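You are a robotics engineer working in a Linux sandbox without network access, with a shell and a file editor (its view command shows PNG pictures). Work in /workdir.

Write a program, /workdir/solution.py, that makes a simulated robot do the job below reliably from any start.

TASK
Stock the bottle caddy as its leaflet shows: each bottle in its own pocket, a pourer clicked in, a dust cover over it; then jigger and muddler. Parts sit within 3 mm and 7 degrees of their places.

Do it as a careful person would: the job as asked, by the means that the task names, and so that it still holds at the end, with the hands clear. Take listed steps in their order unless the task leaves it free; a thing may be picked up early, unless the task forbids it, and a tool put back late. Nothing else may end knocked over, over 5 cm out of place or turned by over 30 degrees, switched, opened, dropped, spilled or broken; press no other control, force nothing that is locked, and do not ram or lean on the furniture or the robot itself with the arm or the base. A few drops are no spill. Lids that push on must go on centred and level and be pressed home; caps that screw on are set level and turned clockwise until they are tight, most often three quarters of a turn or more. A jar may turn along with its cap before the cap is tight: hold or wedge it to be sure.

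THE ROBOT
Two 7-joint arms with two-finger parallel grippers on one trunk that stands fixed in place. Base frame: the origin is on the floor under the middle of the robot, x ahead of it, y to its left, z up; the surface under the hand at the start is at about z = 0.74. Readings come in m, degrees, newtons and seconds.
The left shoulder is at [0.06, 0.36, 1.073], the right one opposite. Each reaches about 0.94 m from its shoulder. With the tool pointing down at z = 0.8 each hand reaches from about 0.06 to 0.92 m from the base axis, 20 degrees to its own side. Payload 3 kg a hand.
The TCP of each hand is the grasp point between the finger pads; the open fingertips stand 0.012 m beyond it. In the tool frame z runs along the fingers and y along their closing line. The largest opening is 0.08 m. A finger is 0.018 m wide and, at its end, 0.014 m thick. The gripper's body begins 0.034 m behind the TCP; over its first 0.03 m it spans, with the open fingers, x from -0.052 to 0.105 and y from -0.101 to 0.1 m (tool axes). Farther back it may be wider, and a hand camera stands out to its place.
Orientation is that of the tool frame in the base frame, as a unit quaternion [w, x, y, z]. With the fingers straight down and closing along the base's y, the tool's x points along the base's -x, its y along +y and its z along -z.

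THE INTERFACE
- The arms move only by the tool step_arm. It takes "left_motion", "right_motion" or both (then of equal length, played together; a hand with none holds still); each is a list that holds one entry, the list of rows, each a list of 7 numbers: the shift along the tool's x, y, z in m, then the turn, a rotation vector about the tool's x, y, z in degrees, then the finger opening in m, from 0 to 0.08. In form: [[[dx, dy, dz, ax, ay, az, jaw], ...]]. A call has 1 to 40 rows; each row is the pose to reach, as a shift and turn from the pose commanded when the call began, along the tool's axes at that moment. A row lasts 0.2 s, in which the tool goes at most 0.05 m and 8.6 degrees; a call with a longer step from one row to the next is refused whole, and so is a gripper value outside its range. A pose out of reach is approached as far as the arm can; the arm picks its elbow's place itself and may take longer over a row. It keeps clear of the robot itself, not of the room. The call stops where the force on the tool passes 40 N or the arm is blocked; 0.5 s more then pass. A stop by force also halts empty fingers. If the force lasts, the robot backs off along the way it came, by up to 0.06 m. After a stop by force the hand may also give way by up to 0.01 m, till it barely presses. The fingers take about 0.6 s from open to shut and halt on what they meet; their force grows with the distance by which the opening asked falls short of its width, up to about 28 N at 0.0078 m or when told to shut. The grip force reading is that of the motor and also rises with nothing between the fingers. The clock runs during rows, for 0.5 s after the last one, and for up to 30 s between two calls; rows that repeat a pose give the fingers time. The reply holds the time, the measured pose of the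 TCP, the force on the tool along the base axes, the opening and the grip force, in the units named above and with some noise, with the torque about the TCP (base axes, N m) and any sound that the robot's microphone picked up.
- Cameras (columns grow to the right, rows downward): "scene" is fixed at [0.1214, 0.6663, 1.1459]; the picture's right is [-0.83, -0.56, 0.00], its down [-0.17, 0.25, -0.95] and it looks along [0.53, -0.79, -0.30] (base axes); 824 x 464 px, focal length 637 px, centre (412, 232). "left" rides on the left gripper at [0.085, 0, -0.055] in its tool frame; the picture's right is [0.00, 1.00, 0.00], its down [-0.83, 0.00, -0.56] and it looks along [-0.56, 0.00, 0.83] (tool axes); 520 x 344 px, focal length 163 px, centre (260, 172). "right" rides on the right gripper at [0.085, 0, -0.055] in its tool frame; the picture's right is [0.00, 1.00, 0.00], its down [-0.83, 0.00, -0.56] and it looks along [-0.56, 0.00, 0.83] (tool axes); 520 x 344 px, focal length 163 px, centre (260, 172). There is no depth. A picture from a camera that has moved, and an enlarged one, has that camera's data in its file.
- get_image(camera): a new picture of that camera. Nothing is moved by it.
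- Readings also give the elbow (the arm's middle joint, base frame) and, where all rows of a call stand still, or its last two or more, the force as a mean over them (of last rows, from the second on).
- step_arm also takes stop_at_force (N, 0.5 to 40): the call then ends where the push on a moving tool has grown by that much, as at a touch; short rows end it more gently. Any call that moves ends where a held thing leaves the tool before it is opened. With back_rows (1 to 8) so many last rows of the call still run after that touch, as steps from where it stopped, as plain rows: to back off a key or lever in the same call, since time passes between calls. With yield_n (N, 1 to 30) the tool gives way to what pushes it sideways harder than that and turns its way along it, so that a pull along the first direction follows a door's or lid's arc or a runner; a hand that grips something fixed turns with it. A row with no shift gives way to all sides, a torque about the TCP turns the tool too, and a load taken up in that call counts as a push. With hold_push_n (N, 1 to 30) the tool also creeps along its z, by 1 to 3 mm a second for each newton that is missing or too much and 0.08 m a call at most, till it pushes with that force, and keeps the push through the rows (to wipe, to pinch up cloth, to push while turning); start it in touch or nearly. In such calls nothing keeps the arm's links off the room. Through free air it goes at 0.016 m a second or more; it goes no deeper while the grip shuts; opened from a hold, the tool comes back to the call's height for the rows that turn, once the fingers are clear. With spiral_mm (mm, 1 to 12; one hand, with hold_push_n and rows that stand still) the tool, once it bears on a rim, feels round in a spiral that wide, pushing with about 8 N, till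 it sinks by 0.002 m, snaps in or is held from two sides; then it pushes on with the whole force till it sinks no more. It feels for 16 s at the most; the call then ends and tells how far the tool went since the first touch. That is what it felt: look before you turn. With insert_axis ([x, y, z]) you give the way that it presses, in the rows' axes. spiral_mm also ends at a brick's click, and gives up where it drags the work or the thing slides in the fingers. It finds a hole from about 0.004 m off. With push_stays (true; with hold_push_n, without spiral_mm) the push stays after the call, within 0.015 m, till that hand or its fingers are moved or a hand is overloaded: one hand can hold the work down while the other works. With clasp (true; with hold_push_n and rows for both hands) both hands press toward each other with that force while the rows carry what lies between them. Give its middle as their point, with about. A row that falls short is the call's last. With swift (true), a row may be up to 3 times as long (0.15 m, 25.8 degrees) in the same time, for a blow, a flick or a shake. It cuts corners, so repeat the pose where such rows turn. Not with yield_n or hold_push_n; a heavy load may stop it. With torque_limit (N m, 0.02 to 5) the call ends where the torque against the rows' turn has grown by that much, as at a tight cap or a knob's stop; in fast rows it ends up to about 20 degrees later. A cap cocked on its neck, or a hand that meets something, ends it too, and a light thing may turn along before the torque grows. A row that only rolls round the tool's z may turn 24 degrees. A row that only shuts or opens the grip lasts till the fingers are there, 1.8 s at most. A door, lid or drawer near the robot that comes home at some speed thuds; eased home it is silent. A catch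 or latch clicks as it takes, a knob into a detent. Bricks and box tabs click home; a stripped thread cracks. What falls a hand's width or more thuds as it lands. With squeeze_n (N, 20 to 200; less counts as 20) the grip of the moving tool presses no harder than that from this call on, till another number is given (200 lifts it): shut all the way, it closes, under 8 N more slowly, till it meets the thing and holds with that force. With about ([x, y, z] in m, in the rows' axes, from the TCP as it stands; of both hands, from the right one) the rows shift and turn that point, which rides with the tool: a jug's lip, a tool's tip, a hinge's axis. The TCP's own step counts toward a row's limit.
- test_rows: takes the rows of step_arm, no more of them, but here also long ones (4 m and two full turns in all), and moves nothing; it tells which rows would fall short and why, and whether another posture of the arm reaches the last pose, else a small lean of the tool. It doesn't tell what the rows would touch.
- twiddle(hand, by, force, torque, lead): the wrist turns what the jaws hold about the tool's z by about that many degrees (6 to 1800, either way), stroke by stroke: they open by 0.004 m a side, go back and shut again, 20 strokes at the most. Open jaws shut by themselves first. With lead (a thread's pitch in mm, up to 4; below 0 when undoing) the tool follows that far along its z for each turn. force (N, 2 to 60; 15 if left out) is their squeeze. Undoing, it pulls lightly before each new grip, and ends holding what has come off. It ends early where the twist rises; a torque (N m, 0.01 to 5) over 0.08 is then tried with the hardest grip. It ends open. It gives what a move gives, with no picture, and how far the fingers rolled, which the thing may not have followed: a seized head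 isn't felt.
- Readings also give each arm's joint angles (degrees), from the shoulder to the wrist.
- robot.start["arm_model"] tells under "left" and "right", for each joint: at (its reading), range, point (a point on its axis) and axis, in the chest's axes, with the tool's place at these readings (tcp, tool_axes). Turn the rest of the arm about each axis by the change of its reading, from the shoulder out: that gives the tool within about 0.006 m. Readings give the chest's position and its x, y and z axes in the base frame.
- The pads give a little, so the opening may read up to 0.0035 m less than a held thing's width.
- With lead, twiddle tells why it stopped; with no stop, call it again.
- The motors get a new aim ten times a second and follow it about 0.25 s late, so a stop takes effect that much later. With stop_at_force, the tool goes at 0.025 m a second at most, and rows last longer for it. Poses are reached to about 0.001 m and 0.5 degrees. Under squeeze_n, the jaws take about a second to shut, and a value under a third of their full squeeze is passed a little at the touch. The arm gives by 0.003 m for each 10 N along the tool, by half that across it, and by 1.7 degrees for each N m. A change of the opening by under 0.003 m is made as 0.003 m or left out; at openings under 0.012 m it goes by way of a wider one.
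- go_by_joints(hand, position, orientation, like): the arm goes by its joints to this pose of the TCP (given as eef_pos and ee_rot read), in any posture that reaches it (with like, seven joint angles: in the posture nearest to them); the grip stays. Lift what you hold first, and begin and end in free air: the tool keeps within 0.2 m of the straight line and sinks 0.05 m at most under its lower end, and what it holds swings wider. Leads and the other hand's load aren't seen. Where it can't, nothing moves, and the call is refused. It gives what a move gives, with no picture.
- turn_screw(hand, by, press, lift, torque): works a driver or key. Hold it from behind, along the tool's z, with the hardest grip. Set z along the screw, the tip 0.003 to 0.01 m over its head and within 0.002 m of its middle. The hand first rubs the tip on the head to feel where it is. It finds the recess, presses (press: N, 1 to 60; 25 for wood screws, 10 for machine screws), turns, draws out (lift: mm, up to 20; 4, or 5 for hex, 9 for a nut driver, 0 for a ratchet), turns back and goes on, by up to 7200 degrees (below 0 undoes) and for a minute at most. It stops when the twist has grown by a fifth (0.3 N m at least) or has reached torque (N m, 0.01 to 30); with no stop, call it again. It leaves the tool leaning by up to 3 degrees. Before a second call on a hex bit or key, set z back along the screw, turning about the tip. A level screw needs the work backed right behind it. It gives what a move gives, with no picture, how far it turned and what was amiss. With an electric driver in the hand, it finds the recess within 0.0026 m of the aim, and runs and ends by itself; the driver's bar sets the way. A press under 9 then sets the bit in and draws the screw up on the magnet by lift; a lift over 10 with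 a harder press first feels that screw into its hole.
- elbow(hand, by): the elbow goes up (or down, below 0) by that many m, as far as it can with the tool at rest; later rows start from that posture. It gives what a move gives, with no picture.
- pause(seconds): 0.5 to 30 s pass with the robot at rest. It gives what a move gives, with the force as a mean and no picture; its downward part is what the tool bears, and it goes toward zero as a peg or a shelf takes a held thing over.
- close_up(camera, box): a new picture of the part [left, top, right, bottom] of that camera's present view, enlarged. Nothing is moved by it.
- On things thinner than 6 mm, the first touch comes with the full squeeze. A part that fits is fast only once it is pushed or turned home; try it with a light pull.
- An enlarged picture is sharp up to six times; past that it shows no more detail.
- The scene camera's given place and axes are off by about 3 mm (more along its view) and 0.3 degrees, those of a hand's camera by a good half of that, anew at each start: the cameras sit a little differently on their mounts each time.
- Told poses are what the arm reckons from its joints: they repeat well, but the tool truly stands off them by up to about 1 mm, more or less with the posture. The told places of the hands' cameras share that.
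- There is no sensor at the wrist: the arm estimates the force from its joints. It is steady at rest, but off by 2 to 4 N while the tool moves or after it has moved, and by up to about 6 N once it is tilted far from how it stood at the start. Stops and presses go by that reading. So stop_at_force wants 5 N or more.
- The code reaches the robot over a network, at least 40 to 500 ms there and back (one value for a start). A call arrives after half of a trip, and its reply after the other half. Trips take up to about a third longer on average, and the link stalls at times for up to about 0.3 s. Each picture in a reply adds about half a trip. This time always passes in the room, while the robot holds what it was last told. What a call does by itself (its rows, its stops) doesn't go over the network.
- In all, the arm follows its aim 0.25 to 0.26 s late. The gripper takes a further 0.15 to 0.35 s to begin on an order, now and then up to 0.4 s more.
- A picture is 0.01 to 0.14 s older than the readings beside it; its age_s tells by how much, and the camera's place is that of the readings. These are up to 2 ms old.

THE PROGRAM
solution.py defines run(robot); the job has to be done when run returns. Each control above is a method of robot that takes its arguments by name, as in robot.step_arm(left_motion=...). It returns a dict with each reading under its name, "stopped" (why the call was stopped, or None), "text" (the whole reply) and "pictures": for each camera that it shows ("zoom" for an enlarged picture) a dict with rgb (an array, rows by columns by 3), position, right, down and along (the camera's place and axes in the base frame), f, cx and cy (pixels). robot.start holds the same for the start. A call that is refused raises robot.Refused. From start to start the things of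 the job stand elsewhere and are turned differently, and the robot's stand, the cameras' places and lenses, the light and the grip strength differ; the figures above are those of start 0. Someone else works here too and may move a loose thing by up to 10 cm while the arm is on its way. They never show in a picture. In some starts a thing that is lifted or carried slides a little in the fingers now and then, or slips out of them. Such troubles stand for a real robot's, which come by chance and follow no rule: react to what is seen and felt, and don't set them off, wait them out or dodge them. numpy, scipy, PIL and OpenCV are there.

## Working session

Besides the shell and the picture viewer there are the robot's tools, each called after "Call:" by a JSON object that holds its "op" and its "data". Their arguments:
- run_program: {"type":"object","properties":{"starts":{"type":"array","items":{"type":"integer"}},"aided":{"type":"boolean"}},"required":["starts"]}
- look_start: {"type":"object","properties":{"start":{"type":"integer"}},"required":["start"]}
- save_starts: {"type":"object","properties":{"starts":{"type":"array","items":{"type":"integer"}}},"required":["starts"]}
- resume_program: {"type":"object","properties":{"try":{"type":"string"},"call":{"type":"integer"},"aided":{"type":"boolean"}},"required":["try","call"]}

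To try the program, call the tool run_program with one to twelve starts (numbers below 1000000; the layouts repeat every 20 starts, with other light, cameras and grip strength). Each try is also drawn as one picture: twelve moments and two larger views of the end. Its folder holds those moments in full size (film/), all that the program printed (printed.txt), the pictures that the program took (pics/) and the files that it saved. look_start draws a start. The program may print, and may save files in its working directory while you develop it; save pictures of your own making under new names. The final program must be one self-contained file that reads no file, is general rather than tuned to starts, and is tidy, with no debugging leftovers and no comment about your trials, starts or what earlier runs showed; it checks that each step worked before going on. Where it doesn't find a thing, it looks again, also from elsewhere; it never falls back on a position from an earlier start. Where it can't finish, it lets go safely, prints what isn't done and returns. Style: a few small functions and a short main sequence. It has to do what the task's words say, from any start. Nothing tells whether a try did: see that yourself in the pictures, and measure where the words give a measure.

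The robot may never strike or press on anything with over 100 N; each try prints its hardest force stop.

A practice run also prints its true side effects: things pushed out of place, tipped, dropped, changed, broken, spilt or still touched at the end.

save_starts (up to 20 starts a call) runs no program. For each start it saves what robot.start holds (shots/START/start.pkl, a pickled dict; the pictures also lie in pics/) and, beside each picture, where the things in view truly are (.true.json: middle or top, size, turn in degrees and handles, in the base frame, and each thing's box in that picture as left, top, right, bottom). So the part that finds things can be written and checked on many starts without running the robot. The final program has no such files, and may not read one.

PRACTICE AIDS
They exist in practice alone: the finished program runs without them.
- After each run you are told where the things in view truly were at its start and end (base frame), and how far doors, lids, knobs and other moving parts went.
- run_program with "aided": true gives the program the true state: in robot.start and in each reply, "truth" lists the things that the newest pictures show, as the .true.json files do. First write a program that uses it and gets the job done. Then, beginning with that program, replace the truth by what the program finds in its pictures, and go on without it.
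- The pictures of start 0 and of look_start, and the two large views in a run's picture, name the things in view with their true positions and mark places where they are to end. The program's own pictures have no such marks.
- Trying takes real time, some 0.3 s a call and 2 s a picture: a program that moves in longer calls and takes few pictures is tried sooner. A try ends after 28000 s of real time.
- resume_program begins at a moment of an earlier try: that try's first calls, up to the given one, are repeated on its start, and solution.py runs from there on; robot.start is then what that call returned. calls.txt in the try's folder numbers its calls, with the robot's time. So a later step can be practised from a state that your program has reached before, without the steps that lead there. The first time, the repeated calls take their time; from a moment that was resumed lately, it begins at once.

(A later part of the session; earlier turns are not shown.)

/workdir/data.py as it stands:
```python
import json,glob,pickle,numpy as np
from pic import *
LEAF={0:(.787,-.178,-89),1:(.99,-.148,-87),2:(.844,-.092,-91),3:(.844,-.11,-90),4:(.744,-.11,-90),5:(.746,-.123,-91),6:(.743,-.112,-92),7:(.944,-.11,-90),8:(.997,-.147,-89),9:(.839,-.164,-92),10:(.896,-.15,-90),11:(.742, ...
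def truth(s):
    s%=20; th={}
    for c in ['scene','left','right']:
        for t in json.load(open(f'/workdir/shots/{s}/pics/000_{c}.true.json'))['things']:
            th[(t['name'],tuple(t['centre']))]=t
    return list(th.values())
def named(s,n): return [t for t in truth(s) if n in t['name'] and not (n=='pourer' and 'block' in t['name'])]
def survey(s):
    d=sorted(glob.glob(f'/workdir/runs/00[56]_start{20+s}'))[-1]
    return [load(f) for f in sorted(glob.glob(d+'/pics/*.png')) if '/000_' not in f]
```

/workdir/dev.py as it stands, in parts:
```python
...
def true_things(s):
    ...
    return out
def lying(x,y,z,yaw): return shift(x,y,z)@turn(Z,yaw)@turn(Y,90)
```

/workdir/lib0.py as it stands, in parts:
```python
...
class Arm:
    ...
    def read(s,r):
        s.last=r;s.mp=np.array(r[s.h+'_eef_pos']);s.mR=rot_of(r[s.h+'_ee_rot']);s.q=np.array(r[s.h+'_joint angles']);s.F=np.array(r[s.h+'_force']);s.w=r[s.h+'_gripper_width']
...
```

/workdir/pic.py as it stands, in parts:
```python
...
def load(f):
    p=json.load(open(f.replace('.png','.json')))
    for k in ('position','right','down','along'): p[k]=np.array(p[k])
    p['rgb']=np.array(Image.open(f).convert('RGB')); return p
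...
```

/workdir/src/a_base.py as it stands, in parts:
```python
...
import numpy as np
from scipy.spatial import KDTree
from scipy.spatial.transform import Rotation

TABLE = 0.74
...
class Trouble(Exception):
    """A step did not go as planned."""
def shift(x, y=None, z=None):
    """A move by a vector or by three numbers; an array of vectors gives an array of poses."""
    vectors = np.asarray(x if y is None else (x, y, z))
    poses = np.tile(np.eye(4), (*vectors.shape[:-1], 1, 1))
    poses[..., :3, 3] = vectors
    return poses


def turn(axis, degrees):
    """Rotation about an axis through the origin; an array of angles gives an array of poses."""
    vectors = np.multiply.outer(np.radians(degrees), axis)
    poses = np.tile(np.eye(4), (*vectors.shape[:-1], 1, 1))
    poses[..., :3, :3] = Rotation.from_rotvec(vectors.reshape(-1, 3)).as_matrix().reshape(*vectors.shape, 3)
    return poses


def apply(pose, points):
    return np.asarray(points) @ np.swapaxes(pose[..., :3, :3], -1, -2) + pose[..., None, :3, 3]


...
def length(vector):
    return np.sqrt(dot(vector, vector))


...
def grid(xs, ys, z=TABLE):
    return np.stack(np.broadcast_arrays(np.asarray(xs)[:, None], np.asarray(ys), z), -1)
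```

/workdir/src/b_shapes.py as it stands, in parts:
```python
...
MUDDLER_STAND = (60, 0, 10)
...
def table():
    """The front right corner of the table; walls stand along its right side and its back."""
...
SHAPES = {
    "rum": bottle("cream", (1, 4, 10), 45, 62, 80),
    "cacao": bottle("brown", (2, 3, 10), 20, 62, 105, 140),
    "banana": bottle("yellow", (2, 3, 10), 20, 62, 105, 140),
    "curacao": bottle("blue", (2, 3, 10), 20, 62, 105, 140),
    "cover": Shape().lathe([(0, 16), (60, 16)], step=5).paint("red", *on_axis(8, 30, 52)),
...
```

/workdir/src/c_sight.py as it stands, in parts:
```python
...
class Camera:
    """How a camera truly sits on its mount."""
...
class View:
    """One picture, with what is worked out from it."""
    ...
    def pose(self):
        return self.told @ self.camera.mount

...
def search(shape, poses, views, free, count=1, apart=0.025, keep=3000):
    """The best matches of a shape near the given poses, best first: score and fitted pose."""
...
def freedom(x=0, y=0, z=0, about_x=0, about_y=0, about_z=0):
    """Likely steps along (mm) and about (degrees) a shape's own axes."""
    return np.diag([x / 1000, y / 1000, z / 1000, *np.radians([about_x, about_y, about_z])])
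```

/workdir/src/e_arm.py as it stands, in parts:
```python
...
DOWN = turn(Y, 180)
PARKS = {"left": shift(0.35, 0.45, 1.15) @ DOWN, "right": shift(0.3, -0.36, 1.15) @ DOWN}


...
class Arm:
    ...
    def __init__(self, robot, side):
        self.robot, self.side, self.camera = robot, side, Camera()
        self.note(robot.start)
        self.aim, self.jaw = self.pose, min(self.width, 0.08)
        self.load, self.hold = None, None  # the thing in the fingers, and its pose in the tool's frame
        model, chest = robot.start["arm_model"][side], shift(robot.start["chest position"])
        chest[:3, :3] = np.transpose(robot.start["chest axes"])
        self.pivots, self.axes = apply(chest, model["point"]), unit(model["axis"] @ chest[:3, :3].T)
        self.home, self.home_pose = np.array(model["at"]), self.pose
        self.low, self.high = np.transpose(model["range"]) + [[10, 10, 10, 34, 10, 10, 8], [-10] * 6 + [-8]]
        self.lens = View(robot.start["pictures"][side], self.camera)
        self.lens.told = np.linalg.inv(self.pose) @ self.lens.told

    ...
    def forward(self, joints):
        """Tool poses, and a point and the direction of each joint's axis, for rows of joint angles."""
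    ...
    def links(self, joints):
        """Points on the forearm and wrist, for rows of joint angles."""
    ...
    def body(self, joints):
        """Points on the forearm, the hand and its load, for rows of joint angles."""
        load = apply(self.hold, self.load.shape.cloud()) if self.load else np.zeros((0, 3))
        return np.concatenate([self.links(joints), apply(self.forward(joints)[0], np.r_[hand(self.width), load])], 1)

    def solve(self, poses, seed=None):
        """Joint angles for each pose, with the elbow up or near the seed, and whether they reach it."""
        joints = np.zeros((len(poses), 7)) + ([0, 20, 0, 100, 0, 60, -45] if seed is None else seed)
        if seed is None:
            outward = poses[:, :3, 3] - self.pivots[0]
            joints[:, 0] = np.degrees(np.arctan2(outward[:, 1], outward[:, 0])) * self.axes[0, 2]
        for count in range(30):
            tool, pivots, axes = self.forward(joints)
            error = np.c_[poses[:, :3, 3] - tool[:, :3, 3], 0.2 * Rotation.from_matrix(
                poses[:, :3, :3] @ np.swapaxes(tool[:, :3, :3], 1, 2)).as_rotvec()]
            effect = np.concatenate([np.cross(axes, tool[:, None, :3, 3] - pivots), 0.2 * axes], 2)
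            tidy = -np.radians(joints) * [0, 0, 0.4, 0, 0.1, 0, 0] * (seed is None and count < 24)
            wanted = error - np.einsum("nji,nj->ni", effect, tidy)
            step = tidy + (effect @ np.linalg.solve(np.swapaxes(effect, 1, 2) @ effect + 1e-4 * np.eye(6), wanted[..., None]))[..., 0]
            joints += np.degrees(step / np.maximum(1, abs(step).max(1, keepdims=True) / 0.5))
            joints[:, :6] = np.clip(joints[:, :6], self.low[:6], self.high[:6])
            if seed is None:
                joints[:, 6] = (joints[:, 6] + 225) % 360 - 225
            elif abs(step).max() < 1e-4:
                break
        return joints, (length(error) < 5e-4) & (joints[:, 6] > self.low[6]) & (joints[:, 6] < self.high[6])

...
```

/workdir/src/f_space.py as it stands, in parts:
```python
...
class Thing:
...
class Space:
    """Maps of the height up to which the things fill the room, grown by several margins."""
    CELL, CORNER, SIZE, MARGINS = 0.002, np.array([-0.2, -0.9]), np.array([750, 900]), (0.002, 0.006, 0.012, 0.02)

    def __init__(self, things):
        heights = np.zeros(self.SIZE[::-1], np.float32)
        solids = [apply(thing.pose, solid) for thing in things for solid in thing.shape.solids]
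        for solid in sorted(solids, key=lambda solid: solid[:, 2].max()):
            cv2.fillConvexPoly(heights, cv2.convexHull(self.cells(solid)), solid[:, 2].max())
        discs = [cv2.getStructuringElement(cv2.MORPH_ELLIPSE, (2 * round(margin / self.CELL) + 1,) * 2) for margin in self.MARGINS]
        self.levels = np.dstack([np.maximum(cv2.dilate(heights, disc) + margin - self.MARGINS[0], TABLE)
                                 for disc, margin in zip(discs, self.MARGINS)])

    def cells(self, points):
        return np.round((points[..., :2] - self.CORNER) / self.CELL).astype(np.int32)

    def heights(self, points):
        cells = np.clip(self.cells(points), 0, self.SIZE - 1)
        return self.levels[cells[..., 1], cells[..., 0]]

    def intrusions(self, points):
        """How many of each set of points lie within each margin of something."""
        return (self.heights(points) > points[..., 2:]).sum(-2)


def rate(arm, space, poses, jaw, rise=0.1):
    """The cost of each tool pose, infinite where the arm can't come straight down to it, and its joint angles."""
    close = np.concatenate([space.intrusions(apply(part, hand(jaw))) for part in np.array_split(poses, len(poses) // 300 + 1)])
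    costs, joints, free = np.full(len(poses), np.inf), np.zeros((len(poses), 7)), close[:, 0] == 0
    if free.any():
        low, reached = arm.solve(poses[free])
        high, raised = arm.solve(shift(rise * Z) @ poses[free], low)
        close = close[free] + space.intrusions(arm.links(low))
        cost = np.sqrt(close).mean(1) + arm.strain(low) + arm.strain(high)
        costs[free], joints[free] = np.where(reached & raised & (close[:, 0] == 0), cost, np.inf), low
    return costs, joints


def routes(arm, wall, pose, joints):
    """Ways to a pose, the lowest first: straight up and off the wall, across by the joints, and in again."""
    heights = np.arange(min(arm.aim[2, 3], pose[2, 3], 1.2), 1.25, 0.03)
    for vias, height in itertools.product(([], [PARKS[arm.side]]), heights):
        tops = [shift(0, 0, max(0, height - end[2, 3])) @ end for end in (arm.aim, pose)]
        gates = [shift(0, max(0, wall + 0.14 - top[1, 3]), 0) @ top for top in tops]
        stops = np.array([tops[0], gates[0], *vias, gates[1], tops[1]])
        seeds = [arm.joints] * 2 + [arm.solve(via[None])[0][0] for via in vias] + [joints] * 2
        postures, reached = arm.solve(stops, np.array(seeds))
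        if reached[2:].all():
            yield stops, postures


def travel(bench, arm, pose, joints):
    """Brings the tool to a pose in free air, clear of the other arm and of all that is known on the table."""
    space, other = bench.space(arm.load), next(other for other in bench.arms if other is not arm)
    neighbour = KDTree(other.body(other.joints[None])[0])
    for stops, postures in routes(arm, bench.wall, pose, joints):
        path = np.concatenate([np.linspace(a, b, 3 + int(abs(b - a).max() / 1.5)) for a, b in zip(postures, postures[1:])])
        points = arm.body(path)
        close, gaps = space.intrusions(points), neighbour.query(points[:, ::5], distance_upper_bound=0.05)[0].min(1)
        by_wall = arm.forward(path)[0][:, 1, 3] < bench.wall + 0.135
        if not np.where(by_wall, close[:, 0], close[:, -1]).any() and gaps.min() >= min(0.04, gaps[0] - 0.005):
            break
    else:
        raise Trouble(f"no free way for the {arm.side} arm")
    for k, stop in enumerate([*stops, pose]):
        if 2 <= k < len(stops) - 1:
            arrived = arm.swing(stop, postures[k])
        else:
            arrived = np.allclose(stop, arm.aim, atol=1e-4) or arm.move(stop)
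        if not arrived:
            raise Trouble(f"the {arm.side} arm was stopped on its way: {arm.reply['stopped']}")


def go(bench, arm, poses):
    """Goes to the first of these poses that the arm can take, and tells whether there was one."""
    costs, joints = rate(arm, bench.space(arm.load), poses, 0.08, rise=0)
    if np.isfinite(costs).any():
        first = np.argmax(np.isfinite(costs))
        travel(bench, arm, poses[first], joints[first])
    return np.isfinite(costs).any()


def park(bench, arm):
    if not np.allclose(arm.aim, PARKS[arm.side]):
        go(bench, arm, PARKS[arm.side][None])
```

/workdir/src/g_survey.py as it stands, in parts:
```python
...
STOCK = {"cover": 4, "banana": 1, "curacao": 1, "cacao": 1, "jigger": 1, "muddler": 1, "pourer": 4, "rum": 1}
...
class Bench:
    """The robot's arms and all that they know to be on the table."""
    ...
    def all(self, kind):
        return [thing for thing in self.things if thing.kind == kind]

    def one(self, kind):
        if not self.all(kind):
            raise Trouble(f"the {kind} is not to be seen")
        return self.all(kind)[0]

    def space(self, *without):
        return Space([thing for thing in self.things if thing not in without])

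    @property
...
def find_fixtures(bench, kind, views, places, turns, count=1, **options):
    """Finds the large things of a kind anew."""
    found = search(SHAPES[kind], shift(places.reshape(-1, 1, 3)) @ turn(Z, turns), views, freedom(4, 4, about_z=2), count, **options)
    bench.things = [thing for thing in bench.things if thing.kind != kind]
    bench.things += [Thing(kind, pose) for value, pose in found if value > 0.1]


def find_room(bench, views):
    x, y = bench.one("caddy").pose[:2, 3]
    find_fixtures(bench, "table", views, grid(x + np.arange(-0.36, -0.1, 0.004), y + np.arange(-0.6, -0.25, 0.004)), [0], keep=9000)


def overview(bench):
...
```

Call:
{"op": "run_program", "data": {"starts": [60,62,63,64,65,66,67,68,69,74]}}

```text
start 60: the program ran to its end; ended at 85 s after 70 calls; force stops 0; side effects: none; picture: runs/014_start60/film.png
truly, at the start (base frame, m): bottle caddy middle [0.592, -0.16, 0.765], turned -90.0 degrees; white rum bottle middle [0.752, 0.222, 0.82], turned 124.0 degrees; dust cover middle [0.462, -0.141, 0.77], turned -12.0 degrees; cacao liqueur bottle middle [0.663, 0.102, 0.82], turned -60.0 degrees; dust cover middle [0.481, -0.298, 0.77], turned -10.0 degrees; banana liqueur bottle middle [0.547, 0.073, 0.82], turned 111.0 degrees; dust cover middle [0.676, -0.505, 0.77], turned -34.0 degrees; blue curacao bottle middle [0.401, -0.04, 0.82], turned 56.0 degrees; dust cover middle [0.406, -0.189, 0.77], turned 71.0 degrees; brass jigger middle [0.432, 0.122, 0.777], turned -76.0 degrees; beech muddler middle [0.6, -0.403, 0.817], turned -82.0 degrees; pourer middle [0.421, -0.529, 0.752], turned 146.0 degrees; pourer middle [0.379, -0.371, 0.752], turned -21.0 degrees; pourer middle [0.387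, -0.298, 0.752], turned 168.0 degrees; pourer middle [0.599, -0.521, 0.752], turned -171.0 degrees; caddy leaflet middle [0.787, -0.178, 0.873], turned -89.0 degrees
truly, at the end (base frame, m): bottle caddy middle [0.592, -0.16, 0.765], turned -90.0 degrees; white rum bottle middle [0.752, 0.222, 0.82], turned 124.0 degrees; dust cover middle [0.462, -0.141, 0.77], turned -12.0 degrees; cacao liqueur bottle middle [0.663, 0.102, 0.82], turned -60.0 degrees; dust cover middle [0.481, -0.298, 0.77], turned -10.0 degrees; banana liqueur bottle middle [0.547, 0.073, 0.82], turned 111.0 degrees; dust cover middle [0.676, -0.505, 0.77], turned -34.0 degrees; blue curacao bottle middle [0.401, -0.04, 0.82], turned 56.0 degrees; dust cover middle [0.406, -0.189, 0.77], turned 71.0 degrees; brass jigger middle [0.432, 0.122, 0.777], turned -76.0 degrees; beech muddler middle [0.6, -0.403, 0.817], turned -82.0 degrees; pourer middle [0.421, -0.529, 0.752], turned 146.0 degrees; pourer middle [0.379, -0.371, 0.752], turned -21.0 degrees; pourer middle [0.387, -0.298, 0.752], turned 168.0 degrees; pourer middle [0.599, -0.521, 0.752], turned -171.0 degrees; charger sleeve middle [0.45, 0.37, 0.77], turned -90.0 degrees

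start 62: the program ran to its end; ended at 63 s after 71 calls; force stops 0; side effects: none; picture: runs/014_start62/film.png
truly, at the start (base frame, m): bottle caddy middle [0.648, -0.097, 0.765], turned -87.0 degrees; white rum bottle middle [0.624, 0.192, 0.82], turned 2.0 degrees; dust cover middle [0.514, -0.084, 0.77], turned -98.0 degrees; cacao liqueur bottle middle [0.505, 0.01, 0.82], turned -61.0 degrees; dust cover middle [0.458, -0.181, 0.77], turned -27.0 degrees; banana liqueur bottle middle [0.47, 0.085, 0.82], turned 82.0 degrees; dust cover middle [0.82, -0.348, 0.77], turned 116.0 degrees; blue curacao bottle middle [0.698, 0.125, 0.82], turned 106.0 degrees; dust cover middle [0.503, -0.258, 0.77], turned -74.0 degrees; brass jigger middle [0.495, 0.212, 0.777], turned -135.0 degrees; beech muddler middle [0.695, -0.365, 0.817], turned -90.0 degrees; pourer middle [0.421, -0.436, 0.752], turned -12.0 degrees; pourer middle [0.429, -0.381, 0.752], turned -64.0 degrees; pourer middle [0.54, -0.328, 0.753], turned -154.0 degrees; pourer middle [0.636, -0.468, 0.752], turned 98.0 degrees; cream charger middle [0.59, 0.33, 0.782], turned -90.0 degrees
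truly, at the end (base frame, m): bottle caddy middle [0.648, -0.097, 0.765], turned -87.0 degrees; white rum bottle middle [0.624, 0.192, 0.82], turned 2.0 degrees; dust cover middle [0.514, -0.084, 0.77], turned -98.0 degrees; cacao liqueur bottle middle [0.505, 0.01, 0.82], turned -61.0 degrees; dust cover middle [0.458, -0.181, 0.77], turned -27.0 degrees; banana liqueur bottle middle [0.47, 0.085, 0.82], turned 82.0 degrees; dust cover middle [0.82, -0.348, 0.77], turned 116.0 degrees; blue curacao bottle middle [0.698, 0.125, 0.82], turned 106.0 degrees; dust cover middle [0.503, -0.258, 0.77], turned -74.0 degrees; brass jigger middle [0.495, 0.212, 0.777], turned -135.0 degrees; beech muddler middle [0.695, -0.365, 0.817], turned -90.0 degrees; pourer middle [0.421, -0.436, 0.752], turned -12.0 degrees; pourer middle [0.429, -0.381, 0.752], turned -64.0 degrees; pourer middle [0.54, -0.328, 0.753], turned -154.0 degrees; pourer middle [0.636, -0.468, 0.752], turned 98.0 degrees; charger sleeve middle [0.5, 0.42, 0.77], turned -90.0 degrees

start 63: the program ran to its end; ended at 97 s after 71 calls; force stops 0; side effects: none; picture: runs/014_start63/film.png
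truly, at the start (base frame, m): bottle caddy middle [0.655, -0.107, 0.765], turned -91.0 degrees; white rum bottle middle [0.434, 0.075, 0.82], turned -137.0 degrees; dust cover middle [0.434, -0.339, 0.77], turned 152.0 degrees; cacao liqueur bottle middle [0.554, 0.102, 0.82], turned -93.0 degrees; dust cover middle [0.476, -0.202, 0.77], turned -38.0 degrees; banana liqueur bottle middle [0.667, 0.17, 0.82], turned -61.0 degrees; dust cover middle [0.42, -0.206, 0.77], turned -102.0 degrees; blue curacao bottle middle [0.513, -0.077, 0.82], turned 135.0 degrees; dust cover middle [0.759, -0.418, 0.77], turned 80.0 degrees; brass jigger middle [0.517, 0.196, 0.777], turned 156.0 degrees; beech muddler middle [0.63, -0.376, 0.817], turned -81.0 degrees; pourer middle [0.63, -0.436, 0.762], turned 113.0 degrees; pourer middle [0.423, -0.266, 0.752], turned 36.0 degrees; pourer middle [0.532, -0.484, 0.752], turned -177.0 degrees; pourer middle [0.531, -0.231, 0.752], turned 108.0 degrees; cream charger middle [0.63, 0.33, 0.782], turned -90.0 degrees
truly, at the end (base frame, m): bottle caddy middle [0.655, -0.107, 0.765], turned -91.0 degrees; white rum bottle middle [0.434, 0.075, 0.82], turned -137.0 degrees; dust cover middle [0.434, -0.339, 0.77], turned 152.0 degrees; cacao liqueur bottle middle [0.554, 0.102, 0.82], turned -93.0 degrees; dust cover middle [0.476, -0.202, 0.77], turned -38.0 degrees; banana liqueur bottle middle [0.667, 0.17, 0.82], turned -61.0 degrees; dust cover middle [0.42, -0.206, 0.77], turned -102.0 degrees; blue curacao bottle middle [0.513, -0.077, 0.82], turned 135.0 degrees; dust cover middle [0.759, -0.418, 0.77], turned 80.0 degrees; brass jigger middle [0.517, 0.196, 0.777], turned 156.0 degrees; beech muddler middle [0.63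, -0.376, 0.817], turned -81.0 degrees; pourer middle [0.63, -0.436, 0.762], turned 113.0 degrees; pourer middle [0.423, -0.266, 0.752], turned 36.0 degrees; pourer middle [0.532, -0.484, 0.752], turned -177.0 degrees; pourer middle [0.531, -0.231, 0.752], turned 108.0 degrees; charger sleeve middle [0.5, 0.42, 0.77], turned -90.0 degrees

start 64: the program ran to its end; ended at 71 s after 70 calls; force stops 0; side effects: none; picture: runs/014_start64/film.png
truly, at the start (base frame, m): bottle caddy middle [0.546, -0.111, 0.765], turned -89.0 degrees; white rum bottle middle [0.542, 0.113, 0.82], turned 10.0 degrees; dust cover middle [0.448, 0.16, 0.77], turned 2.0 degrees; cacao liqueur bottle middle [0.649, 0.148, 0.82], turned 163.0 degrees; dust cover middle [0.419, -0.186, 0.77], turned 179.0 degrees; banana liqueur bottle middle [0.547, 0.223, 0.82], turned -12.0 degrees; dust cover middle [0.382, -0.343, 0.77], turned 152.0 degrees; blue curacao bottle middle [0.348, -0.188, 0.82], turned 169.0 degrees; dust cover middle [0.565, -0.443, 0.77], turned -164.0 degrees; brass jigger middle [0.364, 0.18, 0.777], turned 104.0 degrees; beech muddler middle [0.589, -0.35, 0.817], turned -94.0 degrees; pourer middle [0.412, -0.044, 0.752], turned -44.0 degrees; pourer middle [0.445, -0.13, 0.752], turned -130.0 degrees; pourer middle [0.449, -0.448, 0.752], turned -166.0 degrees; pourer middle [0.663, -0.431, 0.752], turned 172.0 degrees; pourer drying block middle [0.529, -0.346, 0.76], turned -94.0 degrees
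truly, at the end (base frame, m): bottle caddy middle [0.546, -0.111, 0.765], turned -89.0 degrees; white rum bottle middle [0.542, 0.113, 0.82], turned 10.0 degrees; dust cover middle [0.448, 0.16, 0.77], turned 2.0 degrees; cacao liqueur bottle middle [0.649, 0.148, 0.82], turned 163.0 degrees; dust cover middle [0.419, -0.186, 0.77], turned 179.0 degrees; banana liqueur bottle middle [0.547, 0.223, 0.82], turned -12.0 degrees; dust cover middle [0.382, -0.343, 0.77], turned 152.0 degrees; blue curacao bottle middle [0.348, -0.188, 0.82], turned 169.0 degrees; dust cover middle [0.565, -0.443, 0.77], turned -164.0 degrees; brass jigger middle [0.364, 0.18, 0.777], turned 104.0 degrees; beech muddler middle [0.589, -0.35, 0.817], turned -94.0 degrees; pourer middle [0.412, -0.044, 0.752], turned -44.0 degrees; pourer middle [0.445, -0.13, 0.752], turned -130.0 degrees; pourer middle [0.449, -0.448, 0.752], turned -166.0 degrees; pourer middle [0.663, -0.431, 0.752], turned 172.0 degrees; charger sleeve middle [0.4, 0.42, 0.77], turned -90.0 degrees

start 65: the program ran to its end; ended at 62 s after 70 calls; force stops 0; side effects: none; picture: runs/014_start65/film.png
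truly, at the start (base frame, m): bottle caddy middle [0.533, -0.132, 0.765], turned -98.0 degrees; white rum bottle middle [0.393, 0.228, 0.82], turned 32.0 degrees; dust cover middle [0.392, -0.179, 0.77], turned 119.0 degrees; cacao liqueur bottle middle [0.396, 0.125, 0.82], turned 49.0 degrees; dust cover middle [0.358, -0.344, 0.77], turned -142.0 degrees; banana liqueur bottle middle [0.655, 0.212, 0.82], turned 125.0 degrees; dust cover middle [0.457, -0.474, 0.77], turned -26.0 degrees; blue curacao bottle middle [0.363, 0.024, 0.82], turned 147.0 degrees; dust cover middle [0.353, -0.476, 0.77], turned 104.0 degrees; brass jigger middle [0.508, 0.142, 0.777], turned -59.0 degrees; beech muddler middle [0.583, -0.371, 0.817], turned -86.0 degrees; pourer middle [0.319, -0.211, 0.752], turned -82.0 degrees; pourer middle [0.396, -0.407, 0.753], turned -167.0 degrees; pourer middle [0.637, -0.43, 0.752], turned 110.0 degrees; pourer middle [0.537, -0.479, 0.752], turned 179.0 degrees; pourer drying block middle [0.523, -0.375, 0.76], turned -86.0 degrees
truly, at the end (base frame, m): bottle caddy middle [0.533, -0.132, 0.765], turned -98.0 degrees; white rum bottle middle [0.393, 0.228, 0.82], turned 32.0 degrees; dust cover middle [0.392, -0.179, 0.77], turned 119.0 degrees; cacao liqueur bottle middle [0.396, 0.125, 0.82], turned 49.0 degrees; dust cover middle [0.358, -0.344, 0.77], turned -142.0 degrees; banana liqueur bottle middle [0.655, 0.212, 0.82], turned 125.0 degrees; dust cover middle [0.457, -0.474, 0.77], turned -26.0 degrees; blue curacao bottle middle [0.363, 0.024, 0.82], turned 147.0 degrees; dust cover middle [0.353, -0.476, 0.77], turned 104.0 degrees; brass jigger middle [0.508, 0.142, 0.777], turned -59.0 degrees; beech muddler middle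 [0.583, -0.371, 0.817], turned -86.0 degrees; pourer middle [0.319, -0.211, 0.752], turned -82.0 degrees; pourer middle [0.396, -0.407, 0.753], turned -167.0 degrees; pourer middle [0.637, -0.43, 0.752], turned 110.0 degrees; pourer middle [0.537, -0.479, 0.752], turned 179.0 degrees; charger sleeve middle [0.4, 0.42, 0.77], turned -90.0 degrees

start 66: the program ran to its end; ended at 73 s after 70 calls; force stops 0; side effects: none; picture: runs/014_start66/film.png
truly, at the start (base frame, m): bottle caddy middle [0.522, -0.101, 0.765], turned -93.0 degrees; white rum bottle middle [0.54, 0.169, 0.82], turned 58.0 degrees; dust cover middle [0.388, -0.18, 0.77], turned -13.0 degrees; cacao liqueur bottle middle [0.457, 0.17, 0.82], turned 62.0 degrees; dust cover middle [0.391, -0.241, 0.77], turned -110.0 degrees; banana liqueur bottle middle [0.39, 0.008, 0.82], turned 8.0 degrees; dust cover middle [0.395, -0.087, 0.77], turned -90.0 degrees; blue curacao bottle middle [0.375, 0.206, 0.82], turned 145.0 degrees; dust cover middle [0.349, -0.472, 0.77], turned 33.0 degrees; brass jigger middle [0.643, 0.18, 0.777], turned -135.0 degrees; beech muddler middle [0.595, -0.365, 0.817], turned -90.0 degrees; pourer middle [0.427, -0.41, 0.752], turned 85.0 degrees; pourer middle [0.565, -0.289, 0.752], turned -175.0 degrees; pourer middle [0.324, -0.416, 0.752], turned -22.0 degrees; pourer middle [0.61, -0.461, 0.752], turned 43.0 degrees; cream charger middle [0.53, 0.33, 0.782], turned -90.0 degrees
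truly, at the end (base frame, m): bottle caddy middle [0.522, -0.101, 0.765], turned -93.0 degrees; white rum bottle middle [0.54, 0.169, 0.82], turned 58.0 degrees; dust cover middle [0.388, -0.18, 0.77], turned -13.0 degrees; cacao liqueur bottle middle [0.457, 0.17, 0.82], turned 62.0 degrees; dust cover middle [0.391, -0.241, 0.77], turned -110.0 degrees; banana liqueur bottle middle [0.39, 0.008, 0.82], turned 8.0 degrees; dust cover middle [0.395, -0.087, 0.77], turned -90.0 degrees; blue curacao bottle middle [0.375, 0.206, 0.82], turned 145.0 degrees; dust cover middle [0.349, -0.472, 0.77], turned 33.0 degrees; brass jigger middle [0.643, 0.18, 0.777], turned -135.0 degrees; beech muddler middle [0.595, -0.365, 0.817], turned -90.0 degrees; pourer middle [0.427, -0.41, 0.752], turned 85.0 degrees; pourer middle [0.565, -0.289, 0.752], turned -175.0 degrees; pourer middle [0.324, -0.416, 0.752], turned -22.0 degrees; pourer middle [0.61, -0.461, 0.752], turned 43.0 degrees; charger sleeve middle [0.4, 0.42, 0.77], turned -90.0 degrees

start 67: the program ran to its end; ended at 76 s after 71 calls; force stops 0; side effects: none; picture: runs/014_start67/film.png
truly, at the start (base frame, m): bottle caddy middle [0.745, -0.096, 0.765], turned -87.0 degrees; white rum bottle middle [0.771, 0.13, 0.82], turned 67.0 degrees; dust cover middle [0.622, -0.034, 0.77], turned 75.0 degrees; cacao liqueur bottle middle [0.587, -0.101, 0.82], turned -65.0 degrees; dust cover middle [0.615, -0.468, 0.77], turned -98.0 degrees; banana liqueur bottle middle [0.585, 0.071, 0.82], turned 58.0 degrees; dust cover middle [0.519, -0.345, 0.77], turned 27.0 degrees; blue curacao bottle middle [0.871, 0.237, 0.82], turned -4.0 degrees; dust cover middle [0.513, -0.276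, 0.77], turned -33.0 degrees; brass jigger middle [0.602, -0.266, 0.777], turned 142.0 degrees; beech muddler middle [0.759, -0.372, 0.817], turned -88.0 degrees; pourer middle [0.823, -0.485, 0.753], turned -61.0 degrees; pourer middle [0.872, -0.37, 0.752], turned -148.0 degrees; pourer middle [0.529, -0.463, 0.752], turned -71.0 degrees; pourer middle [0.765, -0.479, 0.753], turned 123.0 degrees; pourer drying block middle [0.699, -0.374, 0.76], turned -88.0 degrees
truly, at the end (base frame, m): bottle caddy middle [0.745, -0.096, 0.765], turned -87.0 degrees; white rum bottle middle [0.771, 0.13, 0.82], turned 67.0 degrees; dust cover middle [0.622, -0.034, 0.77], turned 75.0 degrees; cacao liqueur bottle middle [0.587, -0.101, 0.82], turned -65.0 degrees; dust cover middle [0.615, -0.468, 0.77], turned -98.0 degrees; banana liqueur bottle middle [0.585, 0.071, 0.82], turned 58.0 degrees; dust cover middle [0.519, -0.345, 0.77], turned 27.0 degrees; blue curacao bottle middle [0.871, 0.237, 0.82], turned -4.0 degrees; dust cover middle [0.513, -0.276, 0.77], turned -33.0 degrees; brass jigger middle [0.602, -0.266, 0.777], turned 142.0 degrees; beech muddler middle [0.759, -0.372, 0.817], turned -88.0 degrees; pourer middle [0.823, -0.485, 0.753], turned -61.0 degrees; pourer middle [0.872, -0.37, 0.752], turned -148.0 degrees; pourer middle [0.529, -0.463, 0.752], turned -71.0 degrees; pourer middle [0.765, -0.479, 0.753], turned 123.0 degrees

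start 68: the program ran to its end; ended at 86 s after 71 calls; force stops 0; side effects: none; picture: runs/014_start68/film.png
truly, at the start (base frame, m): bottle caddy middle [0.803, -0.162, 0.765], turned -89.0 degrees; white rum bottle middle [0.968, 0.2, 0.82], turned -168.0 degrees; dust cover middle [0.67, -0.026, 0.77], turned 104.0 degrees; cacao liqueur bottle middle [0.709, 0.193, 0.82], turned -52.0 degrees; dust cover middle [0.639, -0.392, 0.77], turned -2.0 degrees; banana liqueur bottle middle [0.661, -0.138, 0.82], turned 10.0 degrees; dust cover middle [0.656, -0.511, 0.77], turned 76.0 degrees; blue curacao bottle middle [0.726, 0.054, 0.82], turned -152.0 degrees; dust cover middle [0.932, -0.444, 0.77], turned -141.0 degrees; brass jigger middle [0.607, 0.111, 0.777], turned -164.0 degrees; beech muddler middle [0.825, -0.41, 0.817], turned -97.0 degrees; pourer middle [0.625, -0.228, 0.752], turned 92.0 degrees; pourer middle [0.657, -0.483, 0.752], turned -95.0 degrees; pourer middle [0.836, -0.366, 0.762], turned -149.0 degrees; pourer middle [0.808, -0.513, 0.752], turned 66.0 degrees; cream charger middle [0.66, 0.28, 0.782], turned -90.0 degrees
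truly, at the end (base frame, m): bottle caddy middle [0.803, -0.162, 0.765], turned -89.0 degrees; white rum bottle middle [0.968, 0.2, 0.82], turned -168.0 degrees; dust cover middle [0.67, -0.026, 0.77], turned 104.0 degrees; cacao liqueur bottle middle [0.709, 0.193, 0.82], turned -52.0 degrees; dust cover middle [0.639, -0.392, 0.77], turned -2.0 degrees; banana liqueur bottle middle [0.661, -0.138, 0.82], turned 10.0 degrees; dust cover middle [0.656, -0.511, 0.77], turned 76.0 degrees; blue curacao bottle middle [0.726, 0.054, 0.82], turned -152.0 degrees; dust cover middle [0.932, -0.444, 0.77], turned -141.0 degrees; brass jigger middle [0.607, 0.111, 0.777], turned -164.0 degrees; beech muddler middle [0.825, -0.41, 0.817], turned -97.0 degrees; pourer middle [0.625, -0.228, 0.752], turned 92.0 degrees; pourer middle [0.657, -0.483, 0.752], turned -95.0 degrees; pourer middle [0.836, -0.366, 0.762], turned -149.0 degrees; pourer middle [0.808, -0.513, 0.752], turned 66.0 degrees

start 69: the program ran to its end; ended at 97 s after 70 calls; force stops 0; side effects: none; picture: runs/014_start69/film.png
truly, at the start (base frame, m): bottle caddy middle [0.641, -0.209, 0.765], turned -88.0 degrees; white rum bottle middle [0.529, 0.119, 0.82], turned -129.0 degrees; dust cover middle [0.506, -0.522, 0.77], turned -114.0 degrees; cacao liqueur bottle middle [0.631, 0.142, 0.82], turned 89.0 degrees; dust cover middle [0.516, -0.258, 0.77], turned -7.0 degrees; banana liqueur bottle middle [0.712, 0.148, 0.82], turned 85.0 degrees; dust cover middle [0.565, -0.569, 0.77], turned -162.0 degrees; blue curacao bottle middle [0.634, 0.04, 0.82], turned 10.0 degrees; dust cover middle [0.516, -0.194, 0.77], turned 161.0 degrees; brass jigger middle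 [0.436, -0.283, 0.777], turned -60.0 degrees; beech muddler middle [0.695, -0.465, 0.817], turned -90.0 degrees; pourer middle [0.48, -0.383, 0.752], turned 54.0 degrees; pourer middle [0.531, -0.396, 0.752], turned 95.0 degrees; pourer middle [0.42, -0.411, 0.752], turned 65.0 degrees; pourer middle [0.715, -0.572, 0.752], turned 121.0 degrees; cream charger middle [0.63, 0.23, 0.782], turned -90.0 degrees
truly, at the end (base frame, m): bottle caddy middle [0.641, -0.209, 0.765], turned -88.0 degrees; white rum bottle middle [0.529, 0.119, 0.82], turned -129.0 degrees; dust cover middle [0.506, -0.522, 0.77], turned -114.0 degrees; cacao liqueur bottle middle [0.631, 0.142, 0.82], turned 89.0 degrees; dust cover middle [0.516, -0.258, 0.77], turned -7.0 degrees; banana liqueur bottle middle [0.712, 0.148, 0.82], turned 85.0 degrees; dust cover middle [0.565, -0.569, 0.77], turned -162.0 degrees; blue curacao bottle middle [0.634, 0.04, 0.82], turned 10.0 degrees; dust cover middle [0.516, -0.194, 0.77], turned 161.0 degrees; brass jigger middle [0.436, -0.283, 0.777], turned -60.0 degrees; beech muddler middle [0.695, -0.465, 0.817], turned -90.0 degrees; pourer middle [0.48, -0.383, 0.752], turned 54.0 degrees; pourer middle [0.531, -0.396, 0.752], turned 95.0 degrees; pourer middle [0.42, -0.411, 0.752], turned 65.0 degrees; pourer middle [0.715, -0.572, 0.752], turned 121.0 degrees; red nozzle middle [0.49, 0.46, 0.751], turned -90.0 degrees

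start 74: the program crashed; ended at 47 s after 51 calls; force stops 0; side effects: none; picture: runs/014_start74/film.png
truly, at the start (base frame, m): bottle caddy middle [0.492, -0.26, 0.765], turned -90.0 degrees; white rum bottle middle [0.504, 0.056, 0.82], turned -60.0 degrees; dust cover middle [0.325, -0.209, 0.77], turned 120.0 degrees; cacao liqueur bottle middle [0.365, -0.052, 0.82], turned -16.0 degrees; dust cover middle [0.363, -0.144, 0.77], turned -22.0 degrees; banana liqueur bottle middle [0.67, 0.02, 0.82], turned 101.0 degrees; dust cover middle [0.36, -0.366, 0.77], turned -50.0 degrees; blue curacao bottle middle [0.342, 0.096, 0.82], turned -162.0 degrees; dust cover middle [0.37, -0.269, 0.77], turned -95.0 degrees; brass jigger middle [0.45, -0.034, 0.777], turned 146.0 degrees; beech muddler middle [0.597, -0.554, 0.817], turned -88.0 degrees; pourer middle [0.552, -0.449, 0.753], turned -102.0 degrees; pourer middle [0.394, -0.62, 0.752], turned -112.0 degrees; pourer middle [0.657, -0.581, 0.752], turned 124.0 degrees; pourer middle [0.571, -0.645, 0.752], turned 38.0 degrees; pourer drying block middle [0.537, -0.556, 0.76], turned -88.0 degrees
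truly, at the end (base frame, m): bottle caddy middle [0.492, -0.26, 0.765], turned -90.0 degrees; white rum bottle middle [0.504, 0.056, 0.82], turned -60.0 degrees; dust cover middle [0.325, -0.209, 0.77], turned 120.0 degrees; cacao liqueur bottle middle [0.365, -0.052, 0.82], turned -16.0 degrees; dust cover middle [0.363, -0.144, 0.77], turned -22.0 degrees; banana liqueur bottle middle [0.67, 0.02, 0.82], turned 101.0 degrees; dust cover middle [0.36, -0.366, 0.77], turned -50.0 degrees; blue curacao bottle middle [0.342, 0.096, 0.82], turned -162.0 degrees; dust cover middle [0.37, -0.269, 0.77], turned -95.0 degrees; brass jigger middle [0.45, -0.034, 0.777], turned 146.0 degrees; beech muddler middle [0.597, -0.554, 0.817], turned -88.0 degrees; pourer middle [0.552, -0.449, 0.753], turned -102.0 degrees; pourer middle [0.394, -0.62, 0.752], turned -112.0 degrees; pourer middle [0.657, -0.581, 0.752], turned 124.0 degrees; pourer middle [0.571, -0.645, 0.752], turned 38.0 degrees; cream charger middle [0.48, 0.18, 0.782], turned -90.0 degrees
Traceback (most recent call last):
  File "solution.py", line 725, in run
    TAG[0]='tour'; V=tour(bench,arm,True)
                     ~~~~^^^^^^^^^^^^^^^^
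  File "solution.py", line 695, in tour
    if go(bench, arm, shift(np.outer(np.arange(0, 0.4, 0.05), PARKS[arm.side][:3, 3] - station[:3, 3])) @ station):
       ~~^^^^^^^^^^^^^^^^^^^^^^^^^^^^^^^^^^^^^^^^^^^^^^^^^^^^^^^^^^^^^^^^^^^^^^^^^^^^^^^^^^^^^^^^^^^^^^^^^^^^^^^^^
  File "solution.py", line 620, in go
    travel(bench, arm, poses[first], joints[first])
    ~~~~~~^^^^^^^^^^^^^^^^^^^^^^^^^^^^^^^^^^^^^^^^^
  File "solution.py", line 605, in travel
    raise Trouble(f"no free way for the {arm.side} arm")
<run_path>.Trouble: no free way for the left arm
```

```bash
cd /workdir && python3 - <<'E'
s=open('/workdir/src/f_space.py').read()
s=s.replace('''    def __init__(self, things):
        heights = np.zeros(self.SIZE[::-1], np.float32)
        solids = [apply(thing.pose, solid) for thing in things for solid in thing.shape.solids]
''','''    def __init__(self, solids):
        heights = np.zeros(self.SIZE[::-1], np.float32)
''')
s=s.replace('''"""Maps of the height up to which the things fill the room, grown by several margins."""''','''"""Maps of the height up to which some solids fill the room, grown by several margins."""''')
a=s.index('def routes('); b=s.index('    for k, stop in enumerate')
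s=s[:a]+'''def routes(arm, wall, pose, joints):
    """Ways to a pose, the lowest first: straight up and off the wall, across by the joints, and in again."""
    heights = np.arange(min(arm.aim[2, 3], pose[2, 3], 1.2), 1.25, 0.03)
    for vias, height in itertools.product(([], [arm.berth]), heights):
        tops = [shift(0, 0, max(0, height - end[2, 3])) @ end for end in (arm.aim, pose)]
        gates = [shift(0, max(0, wall + 0.14 - top[1, 3]), 0) @ top for top in tops]
        stops = np.array([tops[0], gates[0], *vias, gates[1], tops[1]])
        seeds = [arm.joints] * 2 + [arm.solve(via[None])[0][0] for via in vias] + [joints] * 2
        postures, reached = arm.solve(stops, np.array(seeds))
        if reached[2:].all():
            yield stops, postures


def travel(bench, arm, pose, joints):
    """Brings the tool to a pose in free air, clear of the other arm and of all that is known on the table."""
    space = bench.space(arm, arm.load)
    for stops, postures in routes(arm, bench.wall, pose, joints):
        path = np.concatenate([np.linspace(a, b, 3 + int(abs(b - a).max() / 1.5)) for a, b in zip(postures, postures[1:])])
        close, by_wall = space.intrusions(arm.body(path)), arm.forward(path)[0][:, 1, 3] < bench.wall + 0.135
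        if np.where(by_wall, close[:, 0], close[:, -1]).max() <= close[0, 0]:
            break
    else:
        raise Trouble(f"no free way for the {arm.side} arm")
'''+s[b:]
s=s.replace('rate(arm, bench.space(arm.load), poses, 0.08, rise=0)','rate(arm, bench.space(arm, arm.load), poses, 0.08, rise=0, margin=-1)')
s=s.replace('def rate(arm, space, poses, jaw, rise=0.1):','def rate(arm, space, poses, jaw, rise=0.1, margin=0):').replace('close[:, 0] == 0','close[:, margin] == 0')
s=s.replace('''    if not np.allclose(arm.aim, PARKS[arm.side]):
        go(bench, arm, PARKS[arm.side][None])''','''    if not np.allclose(arm.aim, arm.berth):
        go(bench, arm, arm.berth[None])''')
open('/workdir/src/f_space.py','w').write(s)
s=open('/workdir/src/e_arm.py').read()
s=s.replace('''PARKS = {"left": shift(0.35, 0.45, 1.15) @ DOWN, "right": shift(0.3, -0.36, 1.15) @ DOWN}
''','')
s=s.replace('''        self.load, self.hold = None''','''        self.berth = shift(0.3, 0.5 if side == "left" else -0.36, 1.15) @ DOWN
        self.load, self.hold = None''')
s=s.replace('''    def solve(self, poses''','''    def solids(self, joints):
        """The forearm and the hand as obstacles for the other arm."""
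        return np.split(self.body(joints[None])[0], [self.links(joints[None]).shape[1]])

    def solve(self, poses''')
open('/workdir/src/e_arm.py','w').write(s)
s=open('/workdir/src/a_base.py').read()
s=s.replace('from scipy.spatial import KDTree\n','')
open('/workdir/src/a_base.py','w').write(s)
s=open('/workdir/src/g_survey.py').read()
s=s.replace('''    def space(self, *without):
        return Space([thing for thing in self.things if thing not in without])
''','''    def space(self, arm, *without):
        """The room as one arm finds it."""
        solids = [apply(thing.pose, solid) for thing in self.things if thing not in without for solid in thing.shape.solids]
        return Space(solids + [solid for other in self.arms if other is not arm for solid in other.solids(other.joints)])
''').replace('PARKS[arm.side][:3, 3]','arm.berth[:3, 3]')
s=s.replace('''[0], keep=9000)
''','''[0], keep=9000)
    bench.arms[0].berth[1, 3] = max(bench.wall + 0.17, -0.5)
''')
open('/workdir/src/g_survey.py','w').write(s)
E
cat >> src/g_survey.py <<'E'

def lying(kind, yaws):
    """Poses of a thing lying with its middle over the origin."""
    cloud = SHAPES[kind].cloud()
    radius, middle = length(cloud[:, :2]).max(), 0.027 if kind == "pourer" else cloud[:, 2].max() / 2
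    return turn(Z, yaws) @ shift(-middle, 0, radius) @ turn(Y, 90)


def floor_places(bench, step=0.004):
    """Where on the table, the block and the caddy's plate another thing could be."""
    table, (x, y) = bench.one("table").pose, bench.one("caddy").pose[:2, 3]
    places = grid(table[0, 3] + np.arange(0.005, 0.53, step), np.arange(table[1, 3] + 0.008, y + 0.48, step)).reshape(-1, 3)
    space = Space([apply(thing.pose, solid) for thing in bench.things for solid in thing.shape.solids])
    places[:, 2] = space.heights(places)[:, 0]
    return places[places[:, 2] < TABLE + 0.017]


def find_stock(bench, kind, views, attitudes, count):
    """Adds up to so many things of a kind, in any of these attitudes."""
    places, flat = floor_places(bench), attitudes[0, 2, 2] == 0
    if kind == "muddler" and bench.all("block"):
        places = np.r_[places, apply(bench.one("block").pose, [np.divide(MUDDLER_STAND, 1000)])]
    free = freedom(4, 4, 4, 8, 4) if kind == "pourer" else freedom(4, 4)
    found = search(SHAPES[kind], shift(places[:, None]) @ attitudes, views, free, count + 2, keep=12000)
    print('  ',kind,np.round([v for v,_ in found],2),end='')
    bench.things += [Thing(kind, pose) for value, pose in found[:count] if value > 0.1]

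E
cat >> dev.py <<'E'
class FakeRobot:
    def __init__(self,s): self.start=pickle.load(open(f'/workdir/shots/{s%20}/start.pkl','rb'))
def load_run(d):
    s=int(d.split('start')[-1]); b=Bench(FakeRobot(s))
    th,mounts=pickle.load(open(d+'/bench.pkl','rb'))
    b.things=[Thing(k,P) for k,P in th]
    V=[]
    with open(d+'/views.pkl','rb') as f:
        while True:
            try: r=pickle.load(f)
            except EOFError: break
            V.append(mkview(r,{a.side:a.camera for a in b.arms}[r['side']]))
    for a in b.arms: a.camera.mount=mounts[a.side]
    return s,b,V
def mkview(r,cam=None):
    T=r['told']
    if cam is None: cam=Camera(); cam.mount=r['mount']
    v=View(dict(rgb=cv2.imdecode(r['png'],1),f=r['f'],cx=r['centre'][0],cy=r['centre'][1],right=T[:3,0],down=T[:3,1],along=T[:3,2],position=T[:3,3]),cam)
    v.r=r; v.tag=r['tag']; v.side=r['side']; return v
def records(d):
    out=[]
    with open(d+'/views.pkl','rb') as f:
        while True:
            try: out.append(pickle.load(f))
            except EOFError: return out
E
cat > t10.py <<'E'
exec(open('dev.py').read())
for d in sys.argv[1:]:
    s,b,V=load_run(d); T=true_things(s); t0=time.time()
    V=[v for v in V if v.tag=='tour']
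    C0=[P for k,P in T if k=='caddy'][0]
    print(s,len(V),'caddy',((b.one('caddy').pose-C0)[:2,3]*1000).round(1),'leaf',[(t.pose[:2,3]-C0[:2,3]).round(2).tolist() for t in b.all('leaflet')],end=' ')
    find_room(b,V); print('table',b.one('table').pose[:2,3].round(3))
    pl=floor_places(b); find_fixtures(b,'block',V,pl[pl[:,2]==TABLE if 0 else pl[:,2]<TABLE+.001],np.arange(-24,25,4),keep=1500)
    for k,n in STOCK.items():
        find_stock(b,k,V,lying(k,np.arange(0,360,15)) if k=='pourer' else np.eye(4)[None],n)
        tr=[P for kk,P in T if kk==k]
        e=[min(length((apply(t.pose,[(0,0,.037*(k=='pourer'))])[0]-Q[:3,3])) for Q in tr)*1000 for t in b.all(k)]
        print(np.round(e).astype(int),end='')
    print(' %.0fs'%(time.time()-t0),flush=True)
    pickle.dump([(t.kind,t.pose) for t in b.things],open(f'v/things{s%20}.pkl','wb'))
E
sed -i 's/^def lying(x,y,z,yaw)/def lying_at(x,y,z,yaw)/' dev.py
(python3 t10.py runs/013_start61 runs/014_start6[0234] > o1.txt 2>&1 &  python3 t10.py runs/014_start6[5-9] > o2.txt 2>&1; wait); cat o1.txt o2.txt
```

```text
Still running in the background as job /tmp/bash_jobs.1000/f8a114b14861 (pid 3853).
```

```bash
cd /workdir && cat o1.txt o2.txt; free -m; top -bn1 | head -12
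```

```text
61 40 caddy [1.2 0. ] leaf [[0.11, 0.71], [0.1, 0.01]] table [ 0.551 -0.579]
   cover [0.43 0.4  0.39 0.36 0.05 0.05][1 1 1 1]   banana [0.17 0.03 0.03][1]   curacao [0.23 0.05 0.03][1]   cacao [0.27 0.07 0.03][2]   jigger [0.28 0.04 0.04][1]   muddler [0.2  0.1  0.07][2]   pourer [0.22 0.21 0.2  0.14 0.06 0.06][2 2 1 2]   rum [0.19 0.08 0.07][3] 147s
60 39 caddy [ 1.4 -1.1] leaf [[0.11, 0.72], [0.1, -0.02]] table [ 0.352 -0.581]
   cover [0.46 0.41 0.4  0.4  0.06 0.06][1 2 2 3]   banana [0.3  0.05 0.04][1]   curacao [0.32 0.04 0.02][0]   cacao [0.29 0.04 0.04][2]   jigger [0.24 0.05 0.04][1]   muddler [0.26 0.08 0.07][2]   pourer [0.22 0.21 0.19 0.19 0.07 0.06][2 3 1 2]   rum [0.32 0.09 0.08][5] 134s
62 40 caddy [ 0.2 -1.1] leaf [[0.1, 0.7], [0.1, 0.03]] table [ 0.399 -0.528]
   cover [0.43 0.42 0.41 0.17 0.05 0.05][1 1 1 1]   banana [0.19 0.07 0.03][0]   curacao [0.23 0.03 0.03][1]   cacao [0.25 0.05 0.03][1]   jigger [0.25 0.05 0.04][3]   muddler [0.22 0.08 0.08][1]   pourer [0.23 0.2  0.17 0.16 0.07 0.06][2 2 3 2]   rum [0.22 0.08 0.06][2] 136s
63 40 caddy [1.1 0. ] leaf [[0.1, 0.71], [0.1, -0.0]] table [ 0.402 -0.53 ]
   cover [0.37 0.37 0.37 0.33 0.06 0.05][2 2 1 1]   banana [0.29 0.05 0.03][1]   curacao [0.28 0.06 0.04][1]   cacao [0.24 0.04 0.03][1]   jigger [0.23 0.04 0.04][1]   muddler [0.26 0.08 0.06][2]   pourer [0.21 0.21 0.16 0.15 0.07 0.06][2 3 4 2]   rum [0.2  0.07 0.07][1] 133s
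65 39 caddy [ 1.1 -1.2] leaf [[0.11, 0.74], [0.12, 0.01]] table [ 0.3   -0.529]
   cover [0.43 0.4  0.38 0.36 0.07 0.04][0 1 1 1]   banana [0.32 0.06 0.05][2]   curacao [0.29 0.03 0.02][1]   cacao [0.24 0.03 0.02][1]   jigger [0.32 0.05 0.05][1]   muddler [0.26 0.1  0.09][2]   pourer [0.25 0.23 0.22 0.19 0.06 0.06][1 1 3 4]   rum [0.2  0.11 0.09][1] 143s
66 39 caddy [ 0.2 -0.5] leaf [[0.13, -0.01], [0.12, 0.59]] table [ 0.3  -0.53]
   cover [0.41 0.35 0.35 0.34 0.05 0.05][0 1 0 3]   banana [0.28 0.03 0.02][1]   curacao [0.27 0.03 0.02][2]   cacao [0.26 0.03 0.03][1]   jigger [0.27 0.04 0.04][1]   muddler [0.24 0.12 0.09][2]   pourer [0.23 0.22 0.18 0.16 0.11 0.05][3 2 2 2]   rum [0.21 0.1  0.08][0] 134s
67 40 caddy [-0.1 -1.8] leaf [[0.1, 0.7], [0.11, -0.02]] table [ 0.501 -0.529]
   cover [0.42 0.4  0.36 0.31 0.06 0.05][2 0 1 0]   banana [0.3  0.04 0.03][0]   curacao [0.21 0.05 0.05][3]   cacao [0.24 0.04 0.04][1]   jigger [0.28 0.06 0.05][1]   muddler [0.31 0.12 0.08][2]   pourer [0.24 0.23 0.2  0.11 0.07 0.06][2 2 2 3]   rum [0.24 0.08 0.06][1] 135s
68 40 caddy [-0.4 -2. ] leaf [[0.1, 0.72], [0.11, 0.01]] table [ 0.549 -0.579]
   cover [0.38 0.32 0.32 0.31 0.08 0.05][1 2 2 1]   banana [0.27 0.04 0.03][1]   curacao [0.28 0.06 0.03][1]   cacao [0.26 0.08 0.05][0]   jigger [0.3  0.06 0.06][1]   muddler [0.1  0.08 0.07][]   pourer [0.23 0.22 0.18 0.16 0.06 0.06][3 3 2 1]   rum [0.23 0.08 0.07][4] 139s
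               total        used        free      shared  buff/cache   available
Mem:            3984        1422        2439          13         346        2562
Swap:              0           0           0
top - 03:26:57 up  2:52,  0 users,  load average: 3.80, 3.38, 2.07
Tasks: 84 total, 3 running, 81 sleep, 0 d-sleep, 0 stopped, 0 zombie
%Cpu(s):100.0 us,  0.0 sy,  0.0 ni,  0.0 id,  0.0 wa,  0.0 hi,  0.0 si,  0.0 st 
MiB Mem :   3984.7 total,   2435.8 free,   1424.4 used,    347.7 buff/cache     
MiB Swap:      0.0 total,      0.0 free,      0.0 used.   2560.3 avail Mem 

  PID USER      PR  NI    VIRT    RES    SHR S  %CPU  %MEM     TIME+ COMMAND
 3861 agent     20   0 1069100 606288  49636 R  99.2  14.9   9:40.50 python3.13
 3862 agent     20   0 1064884 602880  49976 R  99.2  14.8   9:43.34 python3.13
    1 root      10 -10   65704  13268   9900 S   0.0   0.3   0:21.97 process_a+
    2 root      20   0       0      0      0 S   0.0   0.0   0:00.00 kthreadd
    3 root      20   0       0      0      0 S   0.0   0.0   0:00.00 pool_work+
```

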